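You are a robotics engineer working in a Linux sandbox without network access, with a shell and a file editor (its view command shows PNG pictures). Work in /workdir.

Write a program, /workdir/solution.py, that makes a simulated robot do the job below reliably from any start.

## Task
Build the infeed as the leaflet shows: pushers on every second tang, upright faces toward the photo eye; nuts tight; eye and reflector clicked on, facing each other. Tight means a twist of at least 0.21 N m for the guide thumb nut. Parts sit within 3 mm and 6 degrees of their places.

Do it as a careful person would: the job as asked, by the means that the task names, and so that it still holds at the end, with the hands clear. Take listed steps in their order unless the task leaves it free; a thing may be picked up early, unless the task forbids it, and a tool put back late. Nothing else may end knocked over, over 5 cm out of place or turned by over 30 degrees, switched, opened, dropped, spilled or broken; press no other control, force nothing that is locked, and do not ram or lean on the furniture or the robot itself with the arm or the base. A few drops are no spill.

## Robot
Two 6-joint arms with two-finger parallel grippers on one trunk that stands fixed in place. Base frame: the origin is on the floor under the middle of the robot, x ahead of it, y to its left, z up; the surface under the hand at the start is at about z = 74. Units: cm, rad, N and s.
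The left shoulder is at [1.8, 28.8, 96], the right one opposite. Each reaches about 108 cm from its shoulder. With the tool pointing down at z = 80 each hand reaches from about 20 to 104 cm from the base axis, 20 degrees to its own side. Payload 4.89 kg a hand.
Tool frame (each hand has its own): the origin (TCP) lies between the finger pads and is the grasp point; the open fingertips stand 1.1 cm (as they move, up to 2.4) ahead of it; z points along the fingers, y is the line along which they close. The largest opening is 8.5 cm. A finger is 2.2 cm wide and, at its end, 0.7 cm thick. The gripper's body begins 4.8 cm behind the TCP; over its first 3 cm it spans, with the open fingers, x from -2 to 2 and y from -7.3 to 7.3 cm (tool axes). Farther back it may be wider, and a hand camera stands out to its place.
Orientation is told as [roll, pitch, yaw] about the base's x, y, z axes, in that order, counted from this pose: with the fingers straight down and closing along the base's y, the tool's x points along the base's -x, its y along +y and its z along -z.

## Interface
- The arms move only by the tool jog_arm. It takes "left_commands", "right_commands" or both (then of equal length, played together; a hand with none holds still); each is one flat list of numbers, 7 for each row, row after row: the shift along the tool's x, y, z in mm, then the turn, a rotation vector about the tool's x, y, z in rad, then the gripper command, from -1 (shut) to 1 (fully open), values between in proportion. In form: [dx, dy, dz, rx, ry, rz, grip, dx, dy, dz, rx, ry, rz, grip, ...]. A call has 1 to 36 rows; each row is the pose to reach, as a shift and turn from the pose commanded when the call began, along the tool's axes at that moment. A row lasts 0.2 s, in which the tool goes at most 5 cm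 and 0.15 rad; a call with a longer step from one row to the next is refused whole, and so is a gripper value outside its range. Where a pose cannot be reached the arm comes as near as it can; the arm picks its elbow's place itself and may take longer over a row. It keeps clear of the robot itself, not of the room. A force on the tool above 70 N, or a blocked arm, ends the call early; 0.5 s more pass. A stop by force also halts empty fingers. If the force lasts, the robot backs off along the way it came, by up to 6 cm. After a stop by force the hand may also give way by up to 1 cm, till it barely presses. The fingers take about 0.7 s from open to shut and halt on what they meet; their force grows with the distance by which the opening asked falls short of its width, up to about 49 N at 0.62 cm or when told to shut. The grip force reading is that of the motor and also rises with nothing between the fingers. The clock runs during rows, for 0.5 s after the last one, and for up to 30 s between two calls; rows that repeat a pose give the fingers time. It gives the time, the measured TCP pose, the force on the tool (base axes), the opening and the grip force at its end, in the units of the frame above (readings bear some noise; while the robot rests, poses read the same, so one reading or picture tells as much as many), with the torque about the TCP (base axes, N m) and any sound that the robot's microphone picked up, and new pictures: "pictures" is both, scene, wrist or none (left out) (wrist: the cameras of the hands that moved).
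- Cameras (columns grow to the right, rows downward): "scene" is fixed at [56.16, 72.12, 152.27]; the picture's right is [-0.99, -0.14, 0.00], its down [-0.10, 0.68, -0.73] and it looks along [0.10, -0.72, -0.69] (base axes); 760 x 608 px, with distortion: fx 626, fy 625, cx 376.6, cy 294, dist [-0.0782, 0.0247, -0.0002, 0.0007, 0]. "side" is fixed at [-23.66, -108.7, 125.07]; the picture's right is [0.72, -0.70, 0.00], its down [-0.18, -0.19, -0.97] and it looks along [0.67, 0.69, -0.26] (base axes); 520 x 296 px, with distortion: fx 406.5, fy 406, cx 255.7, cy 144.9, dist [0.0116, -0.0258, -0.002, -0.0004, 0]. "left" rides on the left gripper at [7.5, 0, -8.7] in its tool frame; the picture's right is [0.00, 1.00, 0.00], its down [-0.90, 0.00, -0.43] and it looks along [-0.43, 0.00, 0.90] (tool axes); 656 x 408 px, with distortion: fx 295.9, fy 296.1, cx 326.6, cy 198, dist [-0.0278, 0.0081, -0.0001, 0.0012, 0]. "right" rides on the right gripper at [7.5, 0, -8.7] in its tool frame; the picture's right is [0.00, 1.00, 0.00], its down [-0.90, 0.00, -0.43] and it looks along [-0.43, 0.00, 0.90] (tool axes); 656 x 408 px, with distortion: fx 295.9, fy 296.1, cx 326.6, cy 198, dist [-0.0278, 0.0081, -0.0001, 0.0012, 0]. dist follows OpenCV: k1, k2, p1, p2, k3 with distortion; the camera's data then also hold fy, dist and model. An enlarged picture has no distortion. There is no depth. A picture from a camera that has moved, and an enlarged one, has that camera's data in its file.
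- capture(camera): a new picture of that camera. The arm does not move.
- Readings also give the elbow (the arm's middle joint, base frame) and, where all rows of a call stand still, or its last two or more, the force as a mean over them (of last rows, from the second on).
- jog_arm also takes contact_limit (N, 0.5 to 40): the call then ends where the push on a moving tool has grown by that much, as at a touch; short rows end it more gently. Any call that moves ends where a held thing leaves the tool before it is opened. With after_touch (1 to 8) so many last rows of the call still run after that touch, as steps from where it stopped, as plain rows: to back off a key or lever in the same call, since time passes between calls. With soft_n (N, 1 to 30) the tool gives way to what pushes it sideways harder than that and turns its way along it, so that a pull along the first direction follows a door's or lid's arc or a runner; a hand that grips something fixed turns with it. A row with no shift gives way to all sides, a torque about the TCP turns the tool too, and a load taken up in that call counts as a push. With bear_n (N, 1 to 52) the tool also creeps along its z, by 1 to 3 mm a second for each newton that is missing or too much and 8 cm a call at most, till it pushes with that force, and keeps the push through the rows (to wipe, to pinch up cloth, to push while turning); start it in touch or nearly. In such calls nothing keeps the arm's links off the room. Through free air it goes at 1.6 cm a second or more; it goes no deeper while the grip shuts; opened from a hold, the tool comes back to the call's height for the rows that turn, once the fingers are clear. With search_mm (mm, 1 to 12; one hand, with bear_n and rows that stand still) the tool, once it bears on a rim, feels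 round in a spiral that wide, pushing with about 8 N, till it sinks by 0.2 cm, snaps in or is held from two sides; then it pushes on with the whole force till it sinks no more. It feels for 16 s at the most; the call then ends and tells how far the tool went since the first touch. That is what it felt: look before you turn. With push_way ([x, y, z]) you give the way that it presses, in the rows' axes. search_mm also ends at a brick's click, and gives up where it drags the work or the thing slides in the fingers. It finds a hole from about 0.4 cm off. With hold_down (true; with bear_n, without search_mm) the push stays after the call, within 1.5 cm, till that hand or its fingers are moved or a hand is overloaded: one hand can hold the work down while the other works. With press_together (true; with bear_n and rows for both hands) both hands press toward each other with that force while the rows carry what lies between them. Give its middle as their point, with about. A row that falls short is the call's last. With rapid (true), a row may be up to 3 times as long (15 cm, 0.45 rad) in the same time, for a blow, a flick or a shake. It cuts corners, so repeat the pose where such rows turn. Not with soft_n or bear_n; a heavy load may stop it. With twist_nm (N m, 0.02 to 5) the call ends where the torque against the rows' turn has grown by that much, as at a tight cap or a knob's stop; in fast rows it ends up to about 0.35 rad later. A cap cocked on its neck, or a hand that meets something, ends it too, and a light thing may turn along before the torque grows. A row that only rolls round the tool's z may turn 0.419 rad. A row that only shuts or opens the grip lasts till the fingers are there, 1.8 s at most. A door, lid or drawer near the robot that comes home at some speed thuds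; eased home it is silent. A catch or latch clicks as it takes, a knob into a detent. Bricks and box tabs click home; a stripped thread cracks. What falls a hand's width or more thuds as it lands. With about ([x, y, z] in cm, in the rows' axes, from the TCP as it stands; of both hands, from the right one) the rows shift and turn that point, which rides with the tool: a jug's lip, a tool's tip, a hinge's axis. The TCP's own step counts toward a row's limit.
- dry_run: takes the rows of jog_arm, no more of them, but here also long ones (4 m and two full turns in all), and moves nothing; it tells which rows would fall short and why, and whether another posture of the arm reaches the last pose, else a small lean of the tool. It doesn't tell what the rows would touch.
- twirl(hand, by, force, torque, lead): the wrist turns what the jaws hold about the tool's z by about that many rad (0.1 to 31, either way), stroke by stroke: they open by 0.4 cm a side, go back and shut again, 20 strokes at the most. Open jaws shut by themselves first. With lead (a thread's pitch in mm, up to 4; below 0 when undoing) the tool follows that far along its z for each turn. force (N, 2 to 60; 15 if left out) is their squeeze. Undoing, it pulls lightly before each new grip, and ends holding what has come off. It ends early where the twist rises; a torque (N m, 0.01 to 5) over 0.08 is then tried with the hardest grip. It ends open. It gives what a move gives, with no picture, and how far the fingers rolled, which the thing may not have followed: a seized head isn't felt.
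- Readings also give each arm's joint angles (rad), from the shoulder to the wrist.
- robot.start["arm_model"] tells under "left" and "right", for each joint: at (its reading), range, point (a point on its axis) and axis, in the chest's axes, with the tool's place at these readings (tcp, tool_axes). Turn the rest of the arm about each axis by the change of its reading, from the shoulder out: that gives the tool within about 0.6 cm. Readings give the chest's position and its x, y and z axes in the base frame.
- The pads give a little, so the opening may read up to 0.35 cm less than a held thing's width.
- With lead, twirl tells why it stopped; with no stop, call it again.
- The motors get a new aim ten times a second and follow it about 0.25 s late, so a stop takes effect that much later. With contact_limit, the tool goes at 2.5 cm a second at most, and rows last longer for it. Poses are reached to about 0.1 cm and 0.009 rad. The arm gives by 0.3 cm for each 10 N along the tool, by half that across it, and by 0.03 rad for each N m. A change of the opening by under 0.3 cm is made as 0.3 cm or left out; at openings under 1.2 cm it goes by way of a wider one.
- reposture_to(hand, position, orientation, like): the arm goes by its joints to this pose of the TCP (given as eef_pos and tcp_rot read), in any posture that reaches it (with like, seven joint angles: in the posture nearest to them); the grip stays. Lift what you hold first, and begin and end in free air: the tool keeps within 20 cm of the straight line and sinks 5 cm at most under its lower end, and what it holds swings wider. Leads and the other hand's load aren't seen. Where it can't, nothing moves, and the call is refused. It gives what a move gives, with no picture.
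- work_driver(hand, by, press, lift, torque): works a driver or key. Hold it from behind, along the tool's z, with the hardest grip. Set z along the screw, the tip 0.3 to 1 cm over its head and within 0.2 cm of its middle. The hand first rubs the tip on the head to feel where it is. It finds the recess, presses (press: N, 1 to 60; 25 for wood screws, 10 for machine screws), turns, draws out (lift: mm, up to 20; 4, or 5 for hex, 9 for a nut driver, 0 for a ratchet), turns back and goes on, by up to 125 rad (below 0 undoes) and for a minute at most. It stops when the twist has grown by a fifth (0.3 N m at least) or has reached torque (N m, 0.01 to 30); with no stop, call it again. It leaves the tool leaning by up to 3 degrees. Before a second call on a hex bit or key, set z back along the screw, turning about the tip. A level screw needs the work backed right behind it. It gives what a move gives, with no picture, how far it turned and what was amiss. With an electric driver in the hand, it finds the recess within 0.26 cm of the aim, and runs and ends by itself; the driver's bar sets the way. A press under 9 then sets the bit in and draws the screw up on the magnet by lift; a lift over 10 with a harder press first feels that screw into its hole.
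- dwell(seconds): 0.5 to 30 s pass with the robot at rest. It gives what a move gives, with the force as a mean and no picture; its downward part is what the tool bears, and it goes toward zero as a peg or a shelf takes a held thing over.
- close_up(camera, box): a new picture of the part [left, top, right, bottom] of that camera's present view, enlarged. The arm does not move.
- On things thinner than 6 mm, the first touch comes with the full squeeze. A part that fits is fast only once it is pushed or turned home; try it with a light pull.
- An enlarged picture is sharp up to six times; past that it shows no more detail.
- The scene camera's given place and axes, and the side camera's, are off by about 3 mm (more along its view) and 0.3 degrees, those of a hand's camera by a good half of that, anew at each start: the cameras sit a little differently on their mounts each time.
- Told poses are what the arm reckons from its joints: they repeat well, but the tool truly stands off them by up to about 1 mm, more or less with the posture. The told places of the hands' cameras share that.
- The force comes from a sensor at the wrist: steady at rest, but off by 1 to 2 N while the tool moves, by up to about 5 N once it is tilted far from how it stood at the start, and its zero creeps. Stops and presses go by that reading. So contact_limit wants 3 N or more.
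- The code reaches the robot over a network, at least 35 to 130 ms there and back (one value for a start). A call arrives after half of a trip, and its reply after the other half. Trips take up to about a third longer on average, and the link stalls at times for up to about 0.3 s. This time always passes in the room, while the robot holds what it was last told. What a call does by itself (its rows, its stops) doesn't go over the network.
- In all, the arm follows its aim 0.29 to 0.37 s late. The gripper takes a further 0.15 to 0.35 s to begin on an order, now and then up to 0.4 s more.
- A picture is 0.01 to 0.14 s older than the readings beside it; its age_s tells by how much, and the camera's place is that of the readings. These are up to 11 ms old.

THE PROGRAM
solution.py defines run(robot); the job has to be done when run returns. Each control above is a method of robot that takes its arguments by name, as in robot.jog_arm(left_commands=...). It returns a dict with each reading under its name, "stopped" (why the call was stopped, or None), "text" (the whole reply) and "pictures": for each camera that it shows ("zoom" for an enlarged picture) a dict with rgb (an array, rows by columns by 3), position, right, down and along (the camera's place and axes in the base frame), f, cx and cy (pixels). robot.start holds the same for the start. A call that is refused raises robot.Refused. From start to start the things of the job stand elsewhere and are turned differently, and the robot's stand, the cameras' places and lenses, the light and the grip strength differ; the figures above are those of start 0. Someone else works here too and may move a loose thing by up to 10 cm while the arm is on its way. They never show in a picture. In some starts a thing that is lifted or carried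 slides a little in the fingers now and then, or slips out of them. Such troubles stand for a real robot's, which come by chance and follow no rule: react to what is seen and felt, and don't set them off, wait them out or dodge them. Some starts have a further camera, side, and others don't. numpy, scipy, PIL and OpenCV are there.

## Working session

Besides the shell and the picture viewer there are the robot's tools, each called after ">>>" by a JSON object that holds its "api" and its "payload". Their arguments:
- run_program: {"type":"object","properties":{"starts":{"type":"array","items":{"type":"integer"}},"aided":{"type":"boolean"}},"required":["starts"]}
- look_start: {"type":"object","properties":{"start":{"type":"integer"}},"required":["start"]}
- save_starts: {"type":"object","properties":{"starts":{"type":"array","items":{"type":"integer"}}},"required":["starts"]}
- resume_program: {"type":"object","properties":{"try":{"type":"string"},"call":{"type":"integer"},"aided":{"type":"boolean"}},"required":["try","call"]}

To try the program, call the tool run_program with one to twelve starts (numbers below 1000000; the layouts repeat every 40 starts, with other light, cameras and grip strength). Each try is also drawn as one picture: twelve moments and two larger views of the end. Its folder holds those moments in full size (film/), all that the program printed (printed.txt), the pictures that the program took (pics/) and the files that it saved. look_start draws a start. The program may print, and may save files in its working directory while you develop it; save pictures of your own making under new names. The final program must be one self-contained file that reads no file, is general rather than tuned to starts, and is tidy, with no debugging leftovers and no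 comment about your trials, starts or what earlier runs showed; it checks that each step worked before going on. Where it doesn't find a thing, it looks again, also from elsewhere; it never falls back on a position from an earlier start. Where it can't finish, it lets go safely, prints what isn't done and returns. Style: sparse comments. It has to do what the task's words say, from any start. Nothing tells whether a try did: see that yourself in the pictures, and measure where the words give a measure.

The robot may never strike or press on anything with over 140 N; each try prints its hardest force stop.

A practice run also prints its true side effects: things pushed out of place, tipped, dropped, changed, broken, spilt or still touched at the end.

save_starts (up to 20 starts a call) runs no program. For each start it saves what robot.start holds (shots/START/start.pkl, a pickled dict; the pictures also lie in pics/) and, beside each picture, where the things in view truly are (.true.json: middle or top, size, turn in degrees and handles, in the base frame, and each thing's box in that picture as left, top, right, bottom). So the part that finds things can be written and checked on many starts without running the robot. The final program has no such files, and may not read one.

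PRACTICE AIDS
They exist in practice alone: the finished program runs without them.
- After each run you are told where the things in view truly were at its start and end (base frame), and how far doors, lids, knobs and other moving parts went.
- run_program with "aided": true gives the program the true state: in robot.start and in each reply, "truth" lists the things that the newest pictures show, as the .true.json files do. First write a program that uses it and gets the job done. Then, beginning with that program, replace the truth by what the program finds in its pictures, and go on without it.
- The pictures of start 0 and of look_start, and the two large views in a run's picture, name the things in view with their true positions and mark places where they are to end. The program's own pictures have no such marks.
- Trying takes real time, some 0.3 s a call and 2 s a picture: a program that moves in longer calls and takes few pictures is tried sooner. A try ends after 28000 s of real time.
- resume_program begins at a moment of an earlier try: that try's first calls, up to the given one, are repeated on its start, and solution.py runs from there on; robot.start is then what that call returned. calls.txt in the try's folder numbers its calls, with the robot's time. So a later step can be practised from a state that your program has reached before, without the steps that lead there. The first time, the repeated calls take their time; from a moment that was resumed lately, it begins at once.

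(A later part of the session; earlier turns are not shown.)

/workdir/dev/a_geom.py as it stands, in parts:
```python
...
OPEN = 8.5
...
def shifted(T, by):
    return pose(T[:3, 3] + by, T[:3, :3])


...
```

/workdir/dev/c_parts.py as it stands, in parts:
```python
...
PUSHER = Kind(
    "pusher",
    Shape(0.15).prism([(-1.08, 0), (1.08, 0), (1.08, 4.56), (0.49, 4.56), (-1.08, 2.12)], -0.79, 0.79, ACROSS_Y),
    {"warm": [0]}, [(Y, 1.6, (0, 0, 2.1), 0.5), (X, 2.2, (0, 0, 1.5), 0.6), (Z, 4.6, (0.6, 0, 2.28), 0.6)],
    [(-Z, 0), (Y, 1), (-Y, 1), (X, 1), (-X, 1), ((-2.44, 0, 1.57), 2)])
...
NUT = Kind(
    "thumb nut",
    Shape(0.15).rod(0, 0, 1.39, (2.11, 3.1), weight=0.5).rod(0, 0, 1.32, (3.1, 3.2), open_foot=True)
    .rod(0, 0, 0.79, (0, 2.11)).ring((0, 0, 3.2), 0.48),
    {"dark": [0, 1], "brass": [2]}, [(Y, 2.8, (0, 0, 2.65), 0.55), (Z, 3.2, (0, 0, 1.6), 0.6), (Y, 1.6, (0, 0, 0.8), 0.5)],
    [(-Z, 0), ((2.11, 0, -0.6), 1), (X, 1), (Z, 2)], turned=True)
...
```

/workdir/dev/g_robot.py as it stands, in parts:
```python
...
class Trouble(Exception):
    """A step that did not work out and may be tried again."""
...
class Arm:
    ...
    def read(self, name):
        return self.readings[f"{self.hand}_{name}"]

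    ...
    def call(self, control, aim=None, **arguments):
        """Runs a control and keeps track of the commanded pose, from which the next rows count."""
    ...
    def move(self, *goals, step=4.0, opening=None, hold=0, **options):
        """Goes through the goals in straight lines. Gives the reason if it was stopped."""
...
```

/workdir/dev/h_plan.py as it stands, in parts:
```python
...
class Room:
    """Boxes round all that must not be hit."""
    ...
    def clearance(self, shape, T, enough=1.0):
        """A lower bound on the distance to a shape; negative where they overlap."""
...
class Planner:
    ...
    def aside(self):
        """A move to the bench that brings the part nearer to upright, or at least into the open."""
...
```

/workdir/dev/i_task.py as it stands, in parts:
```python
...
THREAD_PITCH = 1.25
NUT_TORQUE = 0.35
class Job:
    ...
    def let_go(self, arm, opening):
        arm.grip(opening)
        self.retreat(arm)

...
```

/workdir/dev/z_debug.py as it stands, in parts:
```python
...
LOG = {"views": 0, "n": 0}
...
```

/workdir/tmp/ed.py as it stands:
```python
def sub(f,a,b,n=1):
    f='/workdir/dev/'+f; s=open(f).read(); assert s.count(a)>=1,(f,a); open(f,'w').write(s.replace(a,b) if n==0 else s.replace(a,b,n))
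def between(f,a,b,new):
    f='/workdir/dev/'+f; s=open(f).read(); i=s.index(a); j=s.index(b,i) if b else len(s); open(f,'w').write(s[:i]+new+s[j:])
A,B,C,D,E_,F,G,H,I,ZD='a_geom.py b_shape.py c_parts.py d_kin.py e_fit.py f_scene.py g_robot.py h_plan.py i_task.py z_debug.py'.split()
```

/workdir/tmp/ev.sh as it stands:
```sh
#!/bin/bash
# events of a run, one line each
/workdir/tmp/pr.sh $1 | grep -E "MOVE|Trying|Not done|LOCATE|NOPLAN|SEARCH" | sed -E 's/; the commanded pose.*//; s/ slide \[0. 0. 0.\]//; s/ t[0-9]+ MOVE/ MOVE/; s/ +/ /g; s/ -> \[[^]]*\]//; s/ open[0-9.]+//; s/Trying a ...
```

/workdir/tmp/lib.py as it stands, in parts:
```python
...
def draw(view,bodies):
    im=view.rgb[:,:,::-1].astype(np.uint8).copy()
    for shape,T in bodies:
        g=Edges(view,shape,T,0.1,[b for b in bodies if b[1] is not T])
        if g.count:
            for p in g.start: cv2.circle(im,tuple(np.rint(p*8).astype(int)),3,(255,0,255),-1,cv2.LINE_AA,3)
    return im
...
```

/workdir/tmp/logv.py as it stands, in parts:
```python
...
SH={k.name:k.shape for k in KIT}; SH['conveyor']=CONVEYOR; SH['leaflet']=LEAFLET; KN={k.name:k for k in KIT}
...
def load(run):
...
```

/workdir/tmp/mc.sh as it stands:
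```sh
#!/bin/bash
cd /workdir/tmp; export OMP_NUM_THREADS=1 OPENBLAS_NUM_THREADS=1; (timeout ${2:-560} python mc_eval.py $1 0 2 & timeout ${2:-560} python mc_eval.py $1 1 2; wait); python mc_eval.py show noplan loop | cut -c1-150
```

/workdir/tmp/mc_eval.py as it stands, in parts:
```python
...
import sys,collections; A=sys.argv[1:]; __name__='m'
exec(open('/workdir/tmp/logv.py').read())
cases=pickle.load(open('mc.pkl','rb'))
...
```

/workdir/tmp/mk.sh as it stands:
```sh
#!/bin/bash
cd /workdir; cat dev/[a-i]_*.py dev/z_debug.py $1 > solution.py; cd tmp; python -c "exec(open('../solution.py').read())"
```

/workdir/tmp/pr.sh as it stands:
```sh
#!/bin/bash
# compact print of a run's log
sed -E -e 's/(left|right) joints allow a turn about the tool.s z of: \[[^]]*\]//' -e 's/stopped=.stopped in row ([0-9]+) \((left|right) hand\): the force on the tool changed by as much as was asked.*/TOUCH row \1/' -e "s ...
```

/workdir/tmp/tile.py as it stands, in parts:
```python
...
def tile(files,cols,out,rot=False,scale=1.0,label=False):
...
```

```bash
cd /workdir && pgrep -fa mc_eval; sed -n '/def shut_in/,/def build(self/p' dev/i_task.py; sed -n '/def stops_at/,/^def places_for/p' dev/h_plan.py
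```

```text
    def shut_in(self, part):
        """Whether the finished infeed would leave no way to take this part."""
        scene = self.scene
        if np.linalg.norm(apply(inv(scene.conveyor), part.middle)[:2] / [24, 13]) > 1:
            return False
        finished = [(kind.shape, T) for kind in KIT for T in places_for(kind, scene.conveyor)]
        planner = Planner(scene, self.arms, part, bodies=finished + [(CONVEYOR, scene.conveyor)])
        return not planner.cheapest(planner.pick, [planner.pick])

    def next_move(self, kind):
        """The best move for a part of this sort, or for one that has to go out of the way first."""
        scene = self.scene
        planners = [Planner(scene, self.arms, part, self.open_places(part.kind)) for part in scene.loose if part.kind is kind]

        def aside(parts):
            moves = (Planner(scene, self.arms, part, self.open_places(part.kind)).aside() for part in parts)
            return next(filter(None, moves), None)

        def cheapest(moves, limit=np.inf):
            moves = [move for move in moves if move and move.cost < limit]
            return min(moves, key=lambda move: move.cost + 0.4 * (move.arm not in self.busy), default=None)

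        return (aside(part for part in scene.loose if part.kind is not PUSHER and self.shut_in(part))
                or cheapest(planner.best() for planner in planners if planner.part.middle[2] > TABLE + DECK - 1)
                or cheapest(map(Planner.direct, planners), STAGING_COST)
                or cheapest(map(Planner.best, planners))
                or aside(part for part in scene.loose if part.kind is not kind and any(
                    Room([part.body]).clearance(*planner.part.body, 7) < 7 for planner in planners)))

    def fit_all(self, kind):
        scene, idle = self.scene, 0
        for _ in range(5 * KIT[kind] + 12):
            if not self.open_places(kind) or idle > 3:
                break
            move = self.next_move(kind)
            idle = 0 if move else idle + 1
            known = [part for part in scene.loose if part.kind is kind]
            try:
                if move:
                    self.carry_out(move)
                elif known:
                    self.find_again(known[idle % len(known)])
                else:
                    self.search(kind)
            except Trouble as trouble:
                print("Trying again:", trouble)
        if self.open_places(kind):
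            raise Stuck(f"a {kind.name} " + ("was not found" if scene.lacks(kind) else "could not be brought to its place"))

    def build(self):
    def stops_at(self, spot, downs):
        """The stops at a spot on the bench with one of these directions pointing down, and their costs."""
        for down, yaw in itertools.product(downs, np.arange(12) * np.pi / 6):
            T = self.kind.lying(down, spot, yaw)
            room = self.things.clearance(self.kind.shape, T, 2.5)
            if room > 1 and self.scene.on_bench(apply(T, self.kind.shape.corners), 1.0).all():
                yield 0.5 * (2.5 - room), Stop(self, T)

    def staged(self, pick, turns):
        """A move to the bench that leaves the part so many turns from upright, and from where it can go on."""
        downs, next_downs = ([down for down, count in self.kind.rests if count == n] for n in (turns, turns - 1))
        best, bound, since = None, np.inf, 0
        for extra, spot in self.spots[:60 if self.kind.long else 8] if self.cheapest(pick, [pick]) else ():
            onward = [stop for _, stop in self.stops_at(spot, next_downs)] if turns else self.goals
            for cost, between in self.stops_at(spot, downs) if onward else ():
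                cost += extra + STAGING_COST
                first = self.cheapest(pick, [between], bound - cost)
                second = first and self.cheapest(between, onward, bound - cost - first.cost)
                if second:
                    first.cost += cost + second.cost
                    best, bound = first, first.cost
            since += best is not None
            if since > (12 if self.kind.long else 5):
                break
        return best

    def toppled(self, pick):
        """A move to the open bench, where the part is left to settle as it will."""
        for downs in (self.kind.tips, [-pick.T[2, :3]]) if self.cheapest(pick, [pick]) else ():
            for _, spot in self.spots[:30 if self.kind.long else 4]:
                stops = [stop for cost, stop in self.stops_at(spot, downs) if cost < 0.2]
                move = stops and self.cheapest(pick, stops)
                if move:
                    return move
        return None

    def aside(self):
        """A move to the bench that brings the part nearer to upright, or at least into the open."""
        twist = "roll" if self.kind.long else "skew"
        picks = [Stop(self, self.part.T, slides=self.pick.slides, **{twist: sign * angle})
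                 for angle in (0.12, 0.22, 0.33, 0.5) for sign in (1, -1) if self.kind is not STRIP]
        ways = [functools.partial(self.staged, turns=turns) for turns in range(self.kind.rest(self.part.T)[1] + 1)]
        moves = (way(pick) for group in (ways, [self.toppled]) for pick in [self.pick] + picks for way in group)
        return next(filter(None, moves), None)

    def best(self):
        move = self.direct()
        if move and move.cost > STAGING_COST:
            return min(move, self.staged(self.pick, 0) or move, key=lambda move: move.cost)
        return move or self.aside()


def places_for(kind, conveyor):
```

```bash
cd /workdir/tmp && cat > e1.py <<'EOF'
exec(open('/workdir/tmp/ed.py').read())
sub(I,'''        def cheapest(moves, limit=np.inf):''','''        def distance(part):
            return min([7] + [Room([part.body]).clearance(*planner.part.body, 7) for planner in planners])

        def cheapest(moves, limit=np.inf):''')
between(I,'                or aside(part for part in scene.loose if part.kind is not kind and any(','\n    def fit_all','''                or aside(part for part in sorted(scene.loose, key=distance) if part.kind is not kind and distance(part) < 7))
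''')
EOF
python e1.py; cat > ../dev/y_inject.py <<'EOF'


# ================= dev-only: drops parts on purpose, on the move, to practise finding them
_rng = np.random.default_rng(int(time.time()) + os.getpid())
LOG['drops'] = {}
_bring = Job.bring
def bring(self, move):
    kind, arm = move.part.kind, move.arm
    key = (kind, sum(p.kind is kind for p in self.scene.built))
    first = key not in LOG['drops']; LOG['drops'][key] = 1
    if not first or _rng.random() > {PUSHER: 0.6, NUT: 0.75}.get(kind, 0.9): return _bring(self, move)
    ask = arm.ask
    def dropping(control, **k):
        name = f"{arm.hand}_commands"
        if control == 'jog_arm' and 'contact_limit' not in k:
            rows = np.reshape(k[name], (-1, 7)); n = _rng.integers(min(2, len(rows) - 1), len(rows))
            rows[n:, 6] = (arm.gap + 1.0) / OPEN * 2 - 1; k[name] = list(map(float, rows[:n + 3].ravel()))
            arm.ask = ask; arm.call(control, None, **k); arm.move(hold=2)
            raise Trouble(f"INJECTED {kind.name} row {n} of {len(rows)}")
        return ask(control, **k)
    arm.ask = dropping
    try: _bring(self, move)
    finally: arm.ask = ask
Job.bring = bring
def screw_down(self, move, seat):
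    move.arm.call("twirl", hand=move.arm.hand, by=4, force=20, torque=NUT_TORQUE, lead=THREAD_PITCH)
    self.let_go(move.arm, move.release)
    move.place.T = shifted(move.place.T, 0.8 * Z)
Job.screw_down = screw_down
_p2 = print
def print(*a):
    if 'INJECTED' in str(a): _print(*a, file=_out, flush=True)
    else: _p2(*a)
EOF
./mk.sh dev/y_inject.py; ./mc.sh fail | grep -v "guide at\|nut at\|strip at"
```

```text
pusher {'ok': 282, 'noplan': 4, 'floor': 2}
wear strip {'ok': 151, 'noplan': 4, 'loop': 1}
side guide {'ok': 129, 'noplan': 13, 'loop': 2}
thumb nut {'ok': 307, 'noplan': 11, 'floor': 12}
photo eye {'ok': 113, 'floor': 1}
reflector {'ok': 93, 'floor': 3}
time [ 0.61  5.67 20.76 83.97]
96 pusher at [-7.3 -7.2 -3.4] down [ 0.   1.  -0.1] xaxis [ 0.1  1.  -0. ] built 0 [] 2s
101 pusher at [-5.5  0.1  0.7] down [-0.9  0.   0.4] xaxis [-0.   0.4  0.9] built 0 [] 2s
792 pusher at [-3.6 -6.9 -3.6] down [-0.8 -0.   0.5] xaxis [0.5 0.  0.8] built 2 [] 2s
940 pusher at [-8.1  2.   0.8] down [-0.8  0.   0.5] xaxis [-0.5  0.2  0.8] built 3 ['w2.8other'] 7s
```

>>> {"api": "run_program", "payload": {"starts": [43,44,54,55]}}

```text
start 43: the program ran to its end; ended at 2418 s after 1030 calls; force stops 0; side effects: none; picture: runs/016_start43/film.png
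truly, at the start (base frame, cm): chain pusher middle [55.8, 21.7, 76.3], turned -88.0 degrees; chain pusher middle [51.4, 0.9, 76.3], turned -107.0 degrees; chain pusher middle [61.8, -7.1, 76.3], turned 38.0 degrees; chain pusher middle [56.1, -8.6, 76.3], turned -145.0 degrees; wear strip middle [71.8, 26.8, 74.6], turned 0.0 degrees; side guide middle [70.0, -15.9, 75.0], turned -7.0 degrees; wear strip middle [63.4, 41.7, 74.6], turned 165.0 degrees; side guide middle [58.8, -41.5, 75.0], turned -108.0 degrees; guide thumb nut middle [64.8, 32.3, 75.6], turned -89.0 degrees; guide thumb nut middle [86.9, -3.9, 75.6], turned 96.0 degrees; guide thumb nut middle [86.3, 5.8, 75.6], turned 174.0 degrees; guide thumb nut middle [59.9, 5.2, 75.6], turned -68.0 degrees; photo eye middle [88.3, -21.6, 75.2], turned -162.0 degrees; reflector middle [74.5, -35.9, 75.1], turned 18.0 degrees
truly, at the end (base frame, cm): chain pusher middle [74.0, 18.1, 80.5], turned -87.0 degrees; chain pusher middle [74.0, 10.5, 80.5], turned -90.0 degrees; chain pusher middle [74.0, 2.9, 80.5], turned -90.0 degrees; chain pusher middle [74.0, -4.7, 80.5], turned -90.0 degrees; wear strip middle [77.5, 6.7, 79.1], turned 90.0 degrees; side guide middle [77.3, 6.6, 80.7], turned 90.0 degrees; wear strip middle [70.5, 6.6, 79.1], turned 90.0 degrees; side guide middle [70.7, 6.7, 80.7], turned -90.0 degrees; guide thumb nut middle [77.5, 15.2, 82.4], turned -6.0 degrees; guide thumb nut middle [70.5, 15.2, 82.4], turned 46.0 degrees; guide thumb nut middle [70.5, -1.8, 82.4], turned 106.0 degrees; guide thumb nut middle [77.5, -1.8, 82.4], turned -27.0 degrees; photo eye middle [78.2, -9.5, 81.5], turned -90.0 degrees; reflector middle [70.2, -9.5, 81.5], turned -90.0 degrees
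Trying again: the thumb nut is not between the fingers
Trying again: the reflector does not go onto its place
Trying again: the reflector does not go onto its place
Trying again: the reflector does not go onto its place
Trying again: the reflector does not go onto its place
Trying again: the reflector does not go onto its place
Trying again: the reflector did not click on
real time 2233 cpu 347 MB 537

start 44: the program ran to its end; ended at 2443 s after 1083 calls; force stops 0; side effects: none; picture: runs/016_start44/film.png
truly, at the start (base frame, cm): chain pusher middle [64.8, 0.3, 76.3], turned 7.0 degrees; chain pusher middle [56.8, 12.7, 76.3], turned 128.0 degrees; chain pusher middle [59.4, -1.9, 76.3], turned -49.0 degrees; chain pusher middle [66.6, -6.9, 76.3], turned 176.0 degrees; wear strip middle [74.2, 16.3, 74.6], turned 176.0 degrees; side guide middle [68.5, -27.2, 75.0], turned 3.0 degrees; wear strip middle [70.8, 32.1, 74.6], turned -176.0 degrees; side guide middle [75.1, -46.3, 75.0], turned -3.0 degrees; guide thumb nut middle [65.2, 6.0, 75.6], turned 125.0 degrees; guide thumb nut middle [85.6, -11.5, 75.6], turned 81.0 degrees; guide thumb nut middle [58.5, -39.0, 75.6], turned -35.0 degrees; guide thumb nut middle [50.6, -2.6, 75.6], turned 68.0 degrees; photo eye middle [68.7, -35.3, 75.2], turned 5.0 degrees; reflector middle [83.6, -35.4, 75.1], turned -142.0 degrees
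truly, at the end (base frame, cm): chain pusher middle [74.0, -7.2, 80.5], turned -90.0 degrees; chain pusher middle [74.0, 0.5, 80.5], turned -90.0 degrees; chain pusher middle [74.0, 8.1, 80.5], turned -90.0 degrees; chain pusher middle [74.0, -14.7, 80.5], turned -90.0 degrees; wear strip middle [70.5, -3.3, 79.1], turned -90.0 degrees; side guide middle [70.8, -3.3, 80.7], turned -90.0 degrees; wear strip middle [77.5, -3.3, 79.1], turned 90.0 degrees; side guide middle [85.4, -27.3, 74.3], turned 63.0 degrees; guide thumb nut middle [65.2, 6.0, 75.6], turned 125.0 degrees; guide thumb nut middle [57.4, 23.2, 75.6], turned 33.0 degrees; guide thumb nut middle [58.5, -39.0, 75.6], turned -35.0 degrees; guide thumb nut middle [50.6, -2.6, 75.6], turned 68.0 degrees; photo eye middle [68.5, -46.7, 75.2], turned -15.0 degrees; reflector middle [60.9, -65.1, 75.1], turned 144.0 degrees
Trying again: the pusher is not between the fingers
Trying again: the side guide is no longer where it was
Trying again: the fingers met something on the way to the side guide
Trying again: the side guide is no longer where it was
Trying again: the side guide is no longer where it was
Trying again: the side guide is not held as it should be
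Trying again: the side guide is no longer where it was
Trying again: the side guide is not held as it should be
Trying again: the side guide is no longer where it was
Trying again: the side guide is no longer where it was
Trying again: the side guide is no longer where it was
Trying again: the side guide is not held as it should be
Not done: a side guide was not found. Still to fit: 1 x side guide, 4 x thumb nut, 1 x photo eye, 1 x reflector
real time 2021 cpu 451 MB 471

start 54: the program ran to its end; ended at 2225 s after 968 calls; force stops 0; side effects: infeed nut on the floor; infeed nut on the floor; picture: runs/016_start54/film.png
truly, at the start (base frame, cm): chain pusher middle [50.8, 12.6, 76.3], turned 174.0 degrees; chain pusher middle [63.4, -11.0, 76.3], turned 34.0 degrees; chain pusher middle [66.8, -5.3, 76.3], turned 1.0 degrees; chain pusher middle [53.5, -16.7, 76.3], turned -63.0 degrees; wear strip middle [71.6, 19.6, 74.6], turned 168.0 degrees; side guide middle [69.1, -28.2, 75.0], turned 2.0 degrees; wear strip middle [64.4, 38.6, 74.6], turned 175.0 degrees; side guide middle [67.5, -39.4, 75.0], turned 22.0 degrees; guide thumb nut middle [57.2, -11.4, 75.6], turned -44.0 degrees; guide thumb nut middle [52.2, -8.3, 75.6], turned 98.0 degrees; guide thumb nut middle [82.3, 5.4, 75.6], turned -111.0 degrees; guide thumb nut middle [60.7, 7.4, 75.6], turned -89.0 degrees; photo eye middle [93.3, -28.9, 75.2], turned 143.0 degrees; reflector middle [61.6, -18.8, 75.1], turned 154.0 degrees
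truly, at the end (base frame, cm): chain pusher middle [74.0, -7.2, 80.5], turned -90.0 degrees; chain pusher middle [74.0, 0.5, 80.5], turned -90.0 degrees; chain pusher middle [74.0, 8.1, 80.5], turned -90.0 degrees; chain pusher middle [74.0, -14.7, 80.5], turned -90.0 degrees; wear strip middle [70.5, -3.3, 79.1], turned -90.0 degrees; side guide middle [77.2, -3.4, 80.7], turned 90.0 degrees; wear strip middle [77.5, -3.3, 79.1], turned -90.0 degrees; side guide middle [70.7, -3.4, 80.7], turned -90.0 degrees; guide thumb nut middle [70.5, 5.2, 82.4], turned 40.0 degrees; guide thumb nut middle [79.0, 18.2, 1.2], turned 139.0 degrees; guide thumb nut middle [77.5, 5.2, 82.4], turned -156.0 degrees; guide thumb nut middle [39.9, 23.7, 1.2], turned -57.0 degrees; photo eye middle [93.3, -28.9, 75.2], turned 143.0 degrees; reflector middle [61.6, -18.8, 75.1], turned 154.0 degrees
Trying again: the right arm was stopped on its way: row 5 (right hand): the held thing left the tool
Trying again: the right arm was stopped on its way: row 9 (right hand): the held thing left the tool
Trying again: the wear strip did not come up freely
Trying again: the side guide did not come up freely
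Trying again: the thumb nut is not between the fingers
Not done: a thumb nut was not found. Still to fit: 2 x thumb nut, 1 x photo eye, 1 x reflector
real time 1850 cpu 354 MB 478

start 55: the program ran to its end; ended at 1037 s after 503 calls; force stops 0; side effects: none; picture: runs/016_start55/film.png
truly, at the start (base frame, cm): chain pusher middle [52.6, 17.8, 76.3], turned -43.0 degrees; chain pusher middle [66.0, -3.0, 76.3], turned 144.0 degrees; chain pusher middle [59.8, 0.0, 76.3], turned -27.0 degrees; chain pusher middle [59.0, -22.2, 76.3], turned -160.0 degrees; wear strip middle [71.6, 20.4, 74.6], turned 8.0 degrees; side guide middle [78.4, -48.1, 75.0], turned -18.0 degrees; wear strip middle [69.5, 33.6, 74.6], turned -176.0 degrees; side guide middle [77.2, -36.0, 75.0], turned -177.0 degrees; guide thumb nut middle [56.8, 5.4, 75.6], turned -74.0 degrees; guide thumb nut middle [60.2, -9.3, 75.6], turned 99.0 degrees; guide thumb nut middle [48.2, 3.4, 75.6], turned 151.0 degrees; guide thumb nut middle [81.7, -8.5, 75.6], turned 116.0 degrees; photo eye middle [68.1, -28.8, 75.2], turned 160.0 degrees; reflector middle [50.4, -38.0, 75.1], turned -7.0 degrees
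truly, at the end (base frame, cm): chain pusher middle [74.0, -14.8, 80.5], turned -90.0 degrees; chain pusher middle [74.0, 8.1, 80.5], turned -90.0 degrees; chain pusher middle [74.0, 0.5, 80.5], turned -90.0 degrees; chain pusher middle [74.0, -7.1, 80.5], turned -90.0 degrees; wear strip middle [70.5, -3.3, 79.1], turned -90.0 degrees; side guide middle [78.4, -48.1, 75.0], turned -18.0 degrees; wear strip middle [77.5, -3.3, 79.1], turned -90.0 degrees; side guide middle [77.2, -36.0, 75.0], turned -177.0 degrees; guide thumb nut middle [56.8, 5.4, 75.6], turned -74.0 degrees; guide thumb nut middle [60.2, -9.3, 75.6], turned 99.0 degrees; guide thumb nut middle [48.2, 3.4, 75.6], turned 151.0 degrees; guide thumb nut middle [61.0, 20.7, 75.6], turned 129.0 degrees; photo eye middle [68.1, -28.8, 75.2], turned 160.0 degrees; reflector middle [50.4, -38.0, 75.1], turned -7.0 degrees
Trying again: the wear strip stands too high
Trying again: the thumb nut is not between the fingers
Trying again: the thumb nut is no longer where it was
Trying again: the wear strip stands too high
Trying again: the wear strip stands too high
Not done: a wear strip could not be brought to its place. Still to fit: 1 x wear strip, 2 x side guide, 4 x thumb nut, 1 x photo eye, 1 x reflector
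real time 885 cpu 125 MB 507
```

```bash
cd /workdir && tmp/ev.sh 016_start55 | sed -n '/strip/,$p' | grep -v SEARCH | cut -c1-130; echo; tmp/pr.sh 016_start55 | grep -B14 "too high" | cut -c1-150 | head -60
```

```text
#112 MOVE wear strip left [69.54 33.77 74.59] s1.04 final w4.8 lean 0,0 cost 0.0
  ! INJECTED wear strip row 15 of 16
 #132 LOCATE wear strip v[52, 53, 54, 55] 3s [77.59 -3.32 79. ] down [-0. -0. -1.] s1.11
#132 MOVE wear strip left [71.66 20.29 74.59] s1.14 final w4.8 lean 0,0 cost 0.0
  ! the wear strip stands too high
 #174 LOCATE wear strip v[67, 68, 69, 70] 8s
 #182 LOCATE wear strip v[71, 72, 73, 74] 8s
#206 MOVE thumb nut right [81.6 -8.6 75.6] s0.83 staging w2.8 lean 0,0 cost 3.6
  ! the thumb nut is not between the fingers
#217 MOVE thumb nut right [81.69 -8.61 75.6 ] s0.83 staging w2.8 lean 0,0 cost 4.3
  ! the thumb nut is no longer where it was
#224 MOVE thumb nut right [81.64 -8.58 75.6 ] s0.73 staging w2.8 lean 13,13 cost 5.1
  ! INJECTED thumb nut row 2 of 14
 #246 LOCATE thumb nut v[93, 94, 95, 96] 6s [83.78 9.39 75.6 ] down [0. -0. 1.] s0.89
#246 MOVE thumb nut left [83.78 9.39 75.6 ] s0.89 staging w2.8 lean 0,0 cost 8.3
#259 NOPLAN wear strip 0s [77.59 -3.32 79. ] down [-0. -0. -1.]
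 #267 LOCATE wear strip v[100, 101, 102, 103] 3s [77.58 -3.3 80.19] down [-0. -0. -1.] s1.06
#308 MOVE wear strip left [77.51 -3.37 80.19] s0.96 final w4.8 lean 0,0 cost 0.0
  ! the wear strip stands too high
 #338 LOCATE wear strip v[126, 127, 128, 129] 10s [77.56 -3.33 80.27] down [0. -0.01 -1. ] s1.09
#379 MOVE wear strip left [77.44 -3.49 80.27] s0.95 final w4.8 lean 0,0 cost 0.5
  ! the wear strip stands too high
 #408 LOCATE wear strip v[150, 151, 152, 153] 4s [77.55 -3.27 80.19] down [-0. -0. -1.] s1.07
#449 MOVE wear strip left [77.55 -3.27 80.19] s1.07 final w4.8 lean 0,0 cost 0.3
#470 NOPLAN wear strip 0s
 #478 LOCATE wear strip v[176, 177, 178, 179] 4s [77.58 -3.32 79. ] down [-0. -0. -1.] s1.11
#478 NOPLAN wear strip 0s [77.58 -3.32 79. ] down [-0. -0. -1.]
 #486 LOCATE wear strip v[180, 181, 182, 183] 3s [77.57 -3.29 79. ] down [-0. -0. -1.] s1.13
#486 NOPLAN wear strip 0s [77.57 -3.29 79. ] down [-0. -0. -1.]
 #494 LOCATE wear strip v[184, 185, 186, 187] 3s [77.58 -3.31 79. ] down [-0. -0. -1.] s1.13
#494 NOPLAN wear strip 0s [77.58 -3.31 79. ] down [-0. -0. -1.]
 #502 LOCATE wear strip v[188, 189, 190, 191] 3s [77.57 -3.3 79. ] down [-0. -0. -1.] s1.13
Not done: a wear strip could not be brought to its place. Still to fit: 1 x wear strip, 2 x side guide, 4 x thumb nut, 1 x photo e

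   #132 LOCATE wear strip v[52, 53, 54, 55] 3s [77.59 -3.32 79.  ] down [-0. -0. -1.] s1.11
#132 t228 MOVE wear strip left [71.66 20.29 74.59] s1.14 -> [77.5  -3.32 78.4 ] final w4.8 open6.4 lean 0,0 slide [0. 0. 0.] cost 0.0
     fit inspect wear strip v[56] d[-0.04  0.1   0.  ] r[ 0.   0.  -0.1] s0.75 n222
     fit take wear strip v[57] d[0.08 0.02 0.  ] r[ 0.  0. -0.] s0.83 n98
   #138 grip 0.0 -> gap 4.8 45.8 F [-1.4  0.1  4.5]
     fit sight_in_hand wear strip v[58] d[0.05 0.02 0.  ] r[ 0. -0.  0.] s0.69 n66
     fit sight_in_hand wear strip v[58] d[ 0.05  0.07 -0.2 ] r[-0.  -0.9 -0.3] s0.68 n67
     fit sight_in_hand wear strip v[59] d[ 0.05  0.02 -0.  ] r[-0. -0.  0.] s0.77 n66
     fit sight_in_hand wear strip v[59] d[ 0.04  0.02 -0.01] r[0.  0.3 0.1] s0.79 n66
     fit seen_conveyor conveyor v[60] d[0.03 0.04 0.03] r[0. 0. 0.] s0.76 n185
   #147 grip 6.4 -> gap 6.44 0.0 F [-0.4  0.4  0.9]
     fit seen_conveyor conveyor v[61] d[0.01 0.03 0.04] r[0. 0. 0.] s0.78 n437
     fit <genexpr> wear strip v[61] d[-0.04  0.07  0.35] r[0.  0.  0.1] s0.39 n212
     fit <genexpr> wear strip v[61] d[-0.01 -0.05  1.37] r[-0.   0.4 -0. ] s0.89 n220
Trying again: the wear strip stands too high
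--
     fit take wear strip v[119] d[-0.01  0.04  0.  ] r[ 0.   0.  -0.1] s0.70 n102
   #315 grip 0.0 -> gap 4.8 45.3 F [0.2 0.3 0.3]
     fit sight_in_hand wear strip v[120] d[ 0.03 -0.02 -0.  ] r[ 0.  -0.   0.5] s0.56 n70
     fit sight_in_hand wear strip v[120] d[ 0.02  0.06 -0.26] r[-0.  -0.6 -0.1] s0.73 n70
     fit sight_in_hand wear strip v[121] d[0.03 0.   0.  ] r[ 0.  -0.   0.4] s0.69 n70
     fit sight_in_hand wear strip v[121] d[ 0.23  0.03 -0.12] r[ 0. -0.  0.] s0.75 n66
     fit seen_conveyor conveyor v[122] d[0.05 0.03 0.02] r[0. 0. 0.] s0.77 n183
     fit sight_in_hand wear strip v[123] d[ 0.03  0.   -0.  ] r[ 0.  -0.   0.4] s0.69 n70
     fit sight_in_hand wear strip v[123] d[ 0.03  0.01 -0.06] r[-0.   0.5  0.2] s0.79 n70
     fit seen_conveyor conveyor v[124] d[0.02 0.04 0.03] r[0. 0. 0.] s0.78 n177
   #327 grip 6.4 -> gap 6.44 0.1 F [0.  0.7 0.5]
     fit seen_conveyor conveyor v[125] d[0.01 0.02 0.03] r[0. 0. 0.] s0.77 n434
     fit <genexpr> wear strip v[125] d[-0.08  0.1   0.3 ] r[0.  0.  0.3] s0.39 n212
     fit <genexpr> wear strip v[125] d[-0.01 -0.03  1.36] r[0.  0.3 0.2] s0.91 n220
Trying again: the wear strip stands too high
--
   #338 LOCATE wear strip v[126, 127, 128, 129] 10s [77.56 -3.33 80.27] down [ 0.   -0.01 -1.  ] s1.09
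#379 t684 MOVE wear strip left [77.44 -3.49 80.27] s0.95 -> [77.5  -3.32 78.4 ] final w4.8 open6.4 lean 0,0 slide [0. 0. 0.] cost 0.5
     fit inspect wear strip v[144] d[0.07 0.19 0.  ] r[-0.   0.  -0.3] s0.90 n204
     fit take wear strip v[145] d[ 0.01  0.07 -0.  ] r[ 0.  0. -0.] s0.89 n82
   #386 grip 0.0 -> gap 4.8 45.8 F [0.3 1.  0.7]
     fit sight_in_hand wear strip v[146] d[ 0.    0.03 -0.  ] r[-0.   0.   0.1] s0.77 n50
     fit sight_in_hand wear strip v[146] d[-0.    0.08 -0.26] r[-0.  -0.   0.1] s0.86 n50
     fit sight_in_hand wear strip v[147] d[ 0.    0.03 -0.  ] r[0.  0.  0.2] s0.87 n50
     fit sight_in_hand wear strip v[147] d[ 0.    0.03 -0.05] r[-0.   0.3  0.1] s0.95 n50
     fit seen_conveyor conveyor v[148] d[0.03 0.04 0.01] r[0. 0. 0.] s0.81 n160
   #396 grip 6.4 -> gap 6.44 0.1 F [ 0.  -0.1  0.1]
     fit seen_conveyor conveyor v[149] d[0.02 0.03 0.05] r[0. 0. 0.] s0.82 n407
     fit <genexpr> wear strip v[149] d[-0.06  0.1   0.28] r[0.  0.  0.2] s0.38 n204
     fit <genexpr> wear strip v[149] d[ 0.04 -0.03  1.33] r[ 0.   0.4 -0. ] s0.92 n210
Trying again: the wear strip stands too high
```

```bash
cd /workdir && tmp/pr.sh 016_start43 | sed -n '/MOVE reflector/,$p' | grep -v "fit seen_conv" | sed -E 's/; the commanded pose.*//; s/ +/ /g' | cut -c1-210 | head -70
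```

```text
#682 t1441 MOVE reflector right [ 74.56 -35.87 75.06] s1.10 -> [ 60.82 -23.33 74. ] staging w2.4 open4.0 lean 37,52 slide [0. 0. 0.] cost 7.1
 fit inspect reflector v[220, 221] d[-0.03 0.08 0. ] r[ 0. -0. 0.3] s0.84 n360
 fit take reflector v[222] d[-0. 0.02 0. ] r[-0. 0. -0.8] s0.80 n103
 #689 grip 0.0 -> gap 2.39 47.6 F [-1.8 -1.3 -2.8]
Trying again: INJECTED reflector row 3 of 26
 #692 RECOVER tcp [ 73.92 -36.04 88.67] conveyor [73.99 6.67 78.4 ]
 #694 grip 0.6 -> gap 0.6 0.1 F [-1.4 -1. -2.8]
 #695 SEARCH reflector from view 223
 #703 LOCATE reflector v[223, 224, 225, 226] 5s [ 78.09 -34.68 75.8 ] down [-0. -0. 1.] s0.88
#703 t1473 MOVE reflector right [ 78.09 -34.68 75.8 ] s0.88 -> [ 59.45 -22.44 75.23] staging w2.4 open4.0 lean 52,38 slide [0. 0. 0.] cost 10.3
 fit inspect reflector v[227, 228] d[-0.04 0.03 0. ] r[-0. -0. 0.2] s0.71 n304
#706 t1481 MOVE reflector right [ 77.98 -34.63 75.8 ] s1.08 -> [69.99 -9.53 79.66] final w2.4 open4.0 lean 0,0 slide [0. 0. 0.] cost 0.0
 fit inspect reflector v[229, 230] d[ 0.09 -0.07 0. ] r[ 0. 0. -0.1] s0.71 n274
 fit take reflector v[231] d[ 0.12 -0.07 0. ] r[ 0. 0. -0.] s0.71 n117
 #713 grip 0.0 -> gap 2.39 47.5 F [0. 0.5 0. ]
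 fit sight_in_hand reflector v[232] d[0.02 0. 0. ] r[ 0. -0. 0.] s0.73 n57
 fit sight_in_hand reflector v[233] d[ 0.02 -0. 0. ] r[-0. 0. 0.] s0.70 n57
 fit sight_in_hand reflector v[233] d[-0.29 0.02 0.5 ] r[-0. 1.8 0. ] s0.75 n58
 #721 jog_arm {'contact_limit': 8} tcp [69.84 -9.58 84.7 ] F [-0.8 0.5 0.1] gap 2.39 TOUCH row 7
 #722 jog_arm {'bear_n': 10, 'search_mm': 4, } tcp [69.77 -9.66 84.7 ] F [ 2.1 -0.3 7.3] gap 2.39 stopped=None the right tool went since the first touch: [-0.04, -0.08, 0.0]
 fit sight_in_hand reflector v[235] d[ 0.02 -0.01 -0. ] r[-0. 0. -0.] s0.67 n57
 fit sight_in_hand reflector v[235] d[-0.17 -0. 0.38] r[0. 0.2 0. ] s0.72 n57
 fit sight_in_hand reflector v[236] d[ 0.03 -0. 0. ] r[-0. 0. -0.] s0.81 n57
 #729 jog_arm {'contact_limit': 8} tcp [69.83 -9.55 84.71] F [-0.9 0.1 1.6] gap 2.39 TOUCH row 6
 #730 jog_arm {'bear_n': 10, 'search_mm': 4, } tcp [69.81 -9.61 84.73] F [ 1.4 -1.2 7.8] gap 2.39 stopped=None the right tool went since the first touch: [-0.02, -0.07, 0.0]
 fit sight_in_hand reflector v[238] d[ 0.02 -0.01 0. ] r[-0. -0. -0.] s0.67 n57
 fit sight_in_hand reflector v[238] d[-0.3 0.02 0.51] r[-0. 2. 0.] s0.75 n58
 fit sight_in_hand reflector v[239] d[ 0.02 -0. -0. ] r[ 0. -0. 0.] s0.88 n57
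 #737 jog_arm {'contact_limit': 8} tcp [69.78 -9.49 84.69] F [0.5 0. 0.5] gap 2.39 TOUCH row 6
 #738 jog_arm {'bear_n': 10, 'search_mm': 4, } tcp [69.74 -9.42 84.72] F [-1.2 -2.3 8.2] gap 2.39 stopped=None the right tool went since the first touch: [-0.04, 0.06, 0.0]
Trying again: the reflector does not go onto its place
 #739 RECOVER tcp [69.71 -9.34 87.12] conveyor [73.99 6.67 78.4 ]
 #743 jog_arm {'contact_limit': 4} tcp [ 77.62 -34.49 77.78] F [0.3 0.3 0.7] gap 2.39 TOUCH row 9
 #744 grip 4.0 -> gap 4.0 0.0 F [0.3 0.3 0.3]
 #745 SEARCH reflector from view 241
 #753 LOCATE reflector v[241, 242, 243, 244] 4s [ 77.9 -34.56 75.8 ] down [-0. -0. 1.] s0.94
#753 t1604 MOVE reflector right [ 77.9 -34.56 75.8 ] s0.94 -> [ 61. -25.13 75.23] staging w2.4 open4.0 lean 38,53 slide [0. 0. 0.] cost 10.3
 fit inspect reflector v[245, 246] d[0.02 0.03 0. ] r[0. 0. 0.1] s0.62 n224
#756 t1611 MOVE reflector right [ 77.59 -34.43 75.8 ] s0.90 -> [69.99 -9.53 79.66] final w2.15 open3.8 lean 0,0 slide [0. 0. 0.] cost 0.8
 fit inspect reflector v[247, 248] d[ 0.29 -0.1 0. ] r[0. 0. 0.2] s0.61 n270
#760 t1622 MOVE reflector right [ 77.91 -34.55 75.8 ] s0.94 -> [ 60.1 -24.89 75.23] staging w2.4 open4.0 lean 45,45 slide [0. 0. 0.] cost 10.3
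 fit inspect reflector v[249, 250] d[-0.06 0.01 0. ] r[0. 0. 0.3] s0.70 n304
#763 t1630 MOVE reflector right [ 77.88 -34.55 75.8 ] s1.05 -> [69.99 -9.53 79.66] final w2.15 open3.8 lean 0,0 slide [0. 0. 0.] cost 0.8
 fit inspect reflector v[251, 252] d[0.03 0.02 0. ] r[ 0. 0. -0.6] s0.73 n260
 fit take reflector v[253] d[-0.03 0.02 0. ] r[0. 0. 0.4] s0.72 n137
 #770 grip 0.0 -> gap 2.16 47.7 F [0. 0.4 0.3]
 fit sight_in_hand reflector v[254] d[-0.07 -0.01 0. ] r[ 0. 0. -0.] s0.77 n94
 fit sight_in_hand reflector v[255] d[-0.07 0.01 0. ] r[ 0. -0. 0.] s0.78 n94
 #778 jog_arm {'contact_limit': 8} tcp [70.12 -9.48 84.95] F [0.4 0.7 0.2] gap 2.16 TOUCH row 6
 #779 jog_arm {'bear_n': 10, 'search_mm': 4, } tcp [70.09 -9.35 84.94] F [-0.3 -1.3 6.8] gap 2.16 stopped=None the right tool went since the first touch: [-0.03, 0.13, -0.01]
 fit sight_in_hand reflector v[257] d[-0.07 0.01 0. ] r[-0. 0. 0.] s0.76 n94
 fit sight_in_hand reflector v[258] d[-0.07 0. 0. ] r[-0. -0. -0.] s0.78 n94
 #786 jog_arm {'contact_limit': 8} tcp [70.23 -9.43 84.93] F [-0.4 -0.1 0.1] gap 2.16 TOUCH row 5
 #787 jog_arm {'bear_n': 10, 'search_mm': 4, } tcp [70.16 -9.49 84.95] F [ 2.6 -0.4 6.7] gap 2.16 stopped=None the right tool went since the first touch: [-0.07, -0.06, 0.0]
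 fit sight_in_hand reflector v[260] d[ 0.02 -0.01 -0. ] r[-0. 0. 0.] s0.58 n111
 fit sight_in_hand reflector v[260] d[ 0.01 0. -0.13] r[ 0. -0.9 -0. ] s0.81 n95
 fit sight_in_hand reflector v[261] d[-0.08 0. 0. ] r[ 0. -0. -0.] s0.78 n94
 #794 jog_arm {'contact_limit': 8} tcp [70.2 -9.44 84.94] F [ 0.2 0.5 -0.1] gap 2.16 TOUCH row 5
 #795 jog_arm {'bear_n': 10, 'search_mm': 4, } tcp [70.15 -9.51 84.93] F [ 2.7 -1.5 7.8] gap 2.16 stopped=None the right tool went since the first touch: [-0.04, -0.06, 0.0]
Trying again: the reflector does not go onto its place
 #796 RECOVER tcp [70.01 -9.43 87.28] conveyor [73.99 6.67 78.4 ]
 #800 jog_arm {'contact_limit': 4} tcp [ 77.84 -34.59 78.03] F [-0.1 -0.1 0.4] gap 2.16 TOUCH row 9
 #801 grip 3.8 -> gap 3.72 0.1 F [0. 0. 0.]
 #802 SEARCH reflector from view 263
#805 t1733 MOVE reflector right [ 77.92 -34.64 75.8 ] s0.90 -> [69.99 -9.53 79.66] final w2.4 open4.0 lean 0,0 slide [0. 0. 0.] cost 1.0
 fit inspect reflector v[264, 265] d[-0.1 0.08 0. ] r[ 0. 0. -1.4] s0.68 n246
 fit take reflector v[266] d[-0.11 0.05 0. ] r[ 0. 0. -1.] s0.70 n118
 #812 grip 0.0 -> gap 2.39 47.9 F [0.1 0.4 0.4]
 fit sight_in_hand reflector v[267] d[-0.05 0. 0. ] r[ 0. -0. -0.] s0.70 n63
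 fit sight_in_hand reflector v[268] d[-0.03 0. 0. ] r[ 0. -0. 0.] s0.73 n63
```

```bash
cd /workdir/tmp && python logv.py 016_start43 3 0.65 224r 225r 226r 228r 230r 230; grep -B3 "not between" ../runs/016*/log.txt | grep "fit take" | cut -c1-150
```

```text
../runs/016_start43/log.txt-     fit take thumb nut v[170] d[-0.19 -0.19  0.  ] r[0. 0. 0.] s0.12 n211
../runs/016_start44/log.txt-     fit take pusher v[71] d[0.2  0.27 0.  ] r[-0.  -0.  -2.2] s0.14 n112
../runs/016_start54/log.txt-     fit take thumb nut v[163] d[0.25 0.2  0.  ] r[0. 0. 0.] s0.32 n134
../runs/016_start55/log.txt-     fit take thumb nut v[85] d[0.32 0.25 0.  ] r[0. 0. 0.] s0.20 n72
```

View /workdir/tmp/a.png

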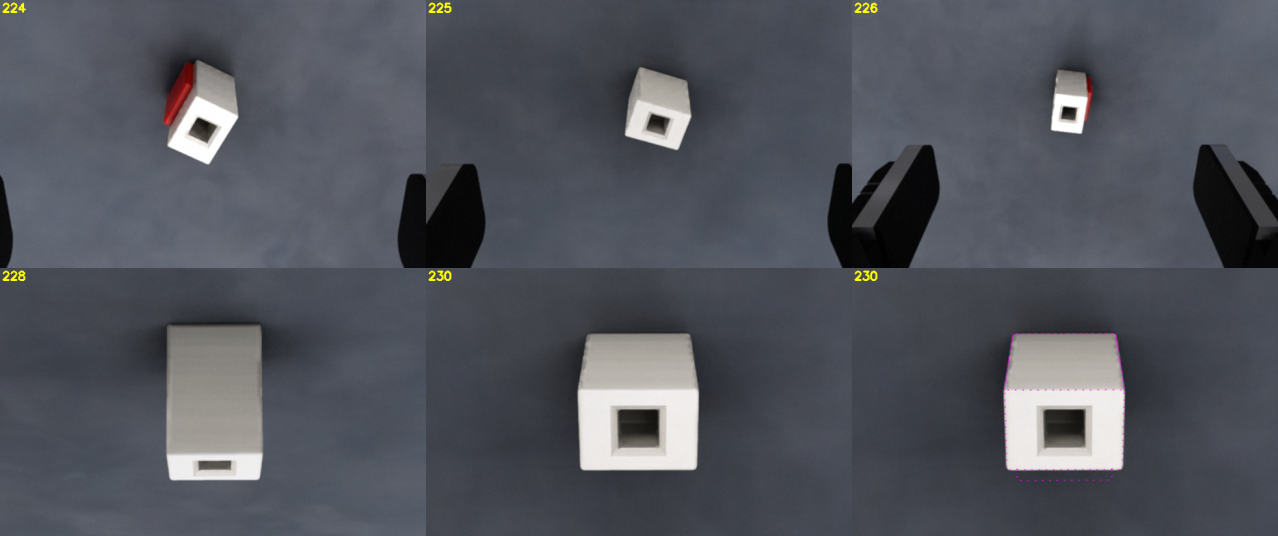

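```bash
cd /workdir/tmp && cat > mv.py <<'EOF'
# usage: mv.py cols scale run:id[r] ...
import sys; A=sys.argv[1:]; __name__='m'
exec(open('/workdir/tmp/logv.py').read())
ims=[]; cache={}
for a in A[2:]:
    run,a=a.split(':'); run=run if 'start' in run else run.replace('_','_start')
    if run not in cache: cache={run:load(run)}
    vs,L=cache[run]; raw=a.endswith('r'); i=int(a.rstrip('r')); fs={}
    for f in L['fits']:
        if i in f[2] and (f[1] not in fs or f[5]>fs[f[1]][5]+0.04): fs[f[1]]=f
    bodies=[(SH[n],f[4]) for n,f in fs.items()]+[(SH[l[1]],T) for l in L['locates'] if i in l[0] for T in l[4]]
    im=draw(vs[i],[] if raw else bodies); cv2.putText(im,f'{run[-2:]}:{i}',(3,18),0,0.6,(0,255,255),2); ims.append(im)
tile(ims,int(A[0]),'/workdir/tmp/a.png',scale=float(A[1]))
EOF
python mv.py 4 0.5 016_43:169 016_43:170 016_44:70 016_44:71 016_54:162 016_54:163 016_55:84 016_55:85; for s in 43 44 54; do ./pr.sh 016_start$s | grep -B6 -A6 "not between" | grep -v "RECOVER\|grip" | sed -E 's/ +/ /g'| cut -c1-140; done
```

```text
 #501 jog_arm {'contact_limit': 4} tcp [56.84 28.31 77.82] F [1.1 2.5 3.3] gap 2.8 TOUCH row 10
#503 t1074 MOVE thumb nut left [57.98 27.66 75.6 ] s0.94 -> [70.49 -1.83 79.96] final w2.8 open4.4 lean 0,0 slide [0. 0. 0.] cost 0.0
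 fit inspect thumb nut v[168, 169] d[-0.08 -0.06 0. ] r[0. 0. 0.] s0.78 n408
 fit take thumb nut v[170] d[-0.19 -0.19 0. ] r[0. 0. 0.] s0.12 n211
Trying again: the thumb nut is not between the fingers
 #513 SEARCH thumb nut from view 171
 #521 LOCATE thumb nut v[171, 172, 173, 174] 2s [55.26 27.01 75.6 ] down [ 0. -0. 1.] s1.03
#521 t1113 MOVE thumb nut left [57.99 6.76 75.6 ] s1.15 -> [57.19 5.28 75.39] staging w1.6 open3.2 lean 45,45 slide [0. 0. 0.] cost 11.1
 fit inspect thumb nut v[175, 176] d[ 0.05 -0.04 0. ] r[0. 0. 0.] s0.79 n398
 #174 SEARCH pusher from view 65
 #182 LOCATE pusher v[65, 66, 67, 68] 2s [58.19 4.24 74.79] down [-0. 1. -0.] s1.14
#182 t321 MOVE pusher right [58.19 4.24 74.79] s1.14 -> [60.99 -3.36 74. ] staging w2.2 open3.8 lean 37,52 slide [0. 0. 0.] cost 8.2
 fit inspect pusher v[69, 70] d[ 0.03 -0.02 0. ] r[-0. -0. -0.5] s0.82 n278
 fit take pusher v[71] d[0.2 0.27 0. ] r[-0. -0. -2.2] s0.14 n112
Trying again: the pusher is not between the fingers
 #191 SEARCH pusher from view 72
 #200 LOCATE pusher v[72, 73, 74, 75] 2s [60.13 9.33 74.79] down [-0. 1. -0.] s1.08
#200 t348 MOVE pusher right [60.13 9.33 74.79] s1.08 -> [60.99 -3.36 74. ] staging w2.2 open3.8 lean 37,52 slide [0. 0. 0.] cost 8.2
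 fit inspect pusher v[76, 77] d[-0.04 -0.03 0. ] r[-0. -0. -0.6] s0.83 n278
 #465 jog_arm {'contact_limit': 4} tcp [56.86 -4.43 76.86] F [ 1.1 -1.4 3. ] gap 1.61 TOUCH row 8
#467 t923 MOVE thumb nut right [57.99 -6.35 75.39] s1.04 -> [60.97 20.65 74. ] staging w2.8 open4.4 lean 37,53 slide [0. 0. 0.] cost 6.4
 fit inspect thumb nut v[161, 162] d[0.45 0.25 0. ] r[-0. -0. 8.] s0.30 n434
 fit take thumb nut v[163] d[0.25 0.2 0. ] r[0. 0. 0.] s0.32 n134
Trying again: the thumb nut is not between the fingers
 #477 SEARCH thumb nut from view 164
 #485 LOCATE thumb nut v[164, 165, 166, 167] 4s [58.73 -6. 75.39] down [ 1. 0. -0.] s0.87
 #499 LOCATE thumb nut v[170, 171, 172, 173] 6s
 #505 LOCATE thumb nut v[170, 174, 175, 176] 7s
```

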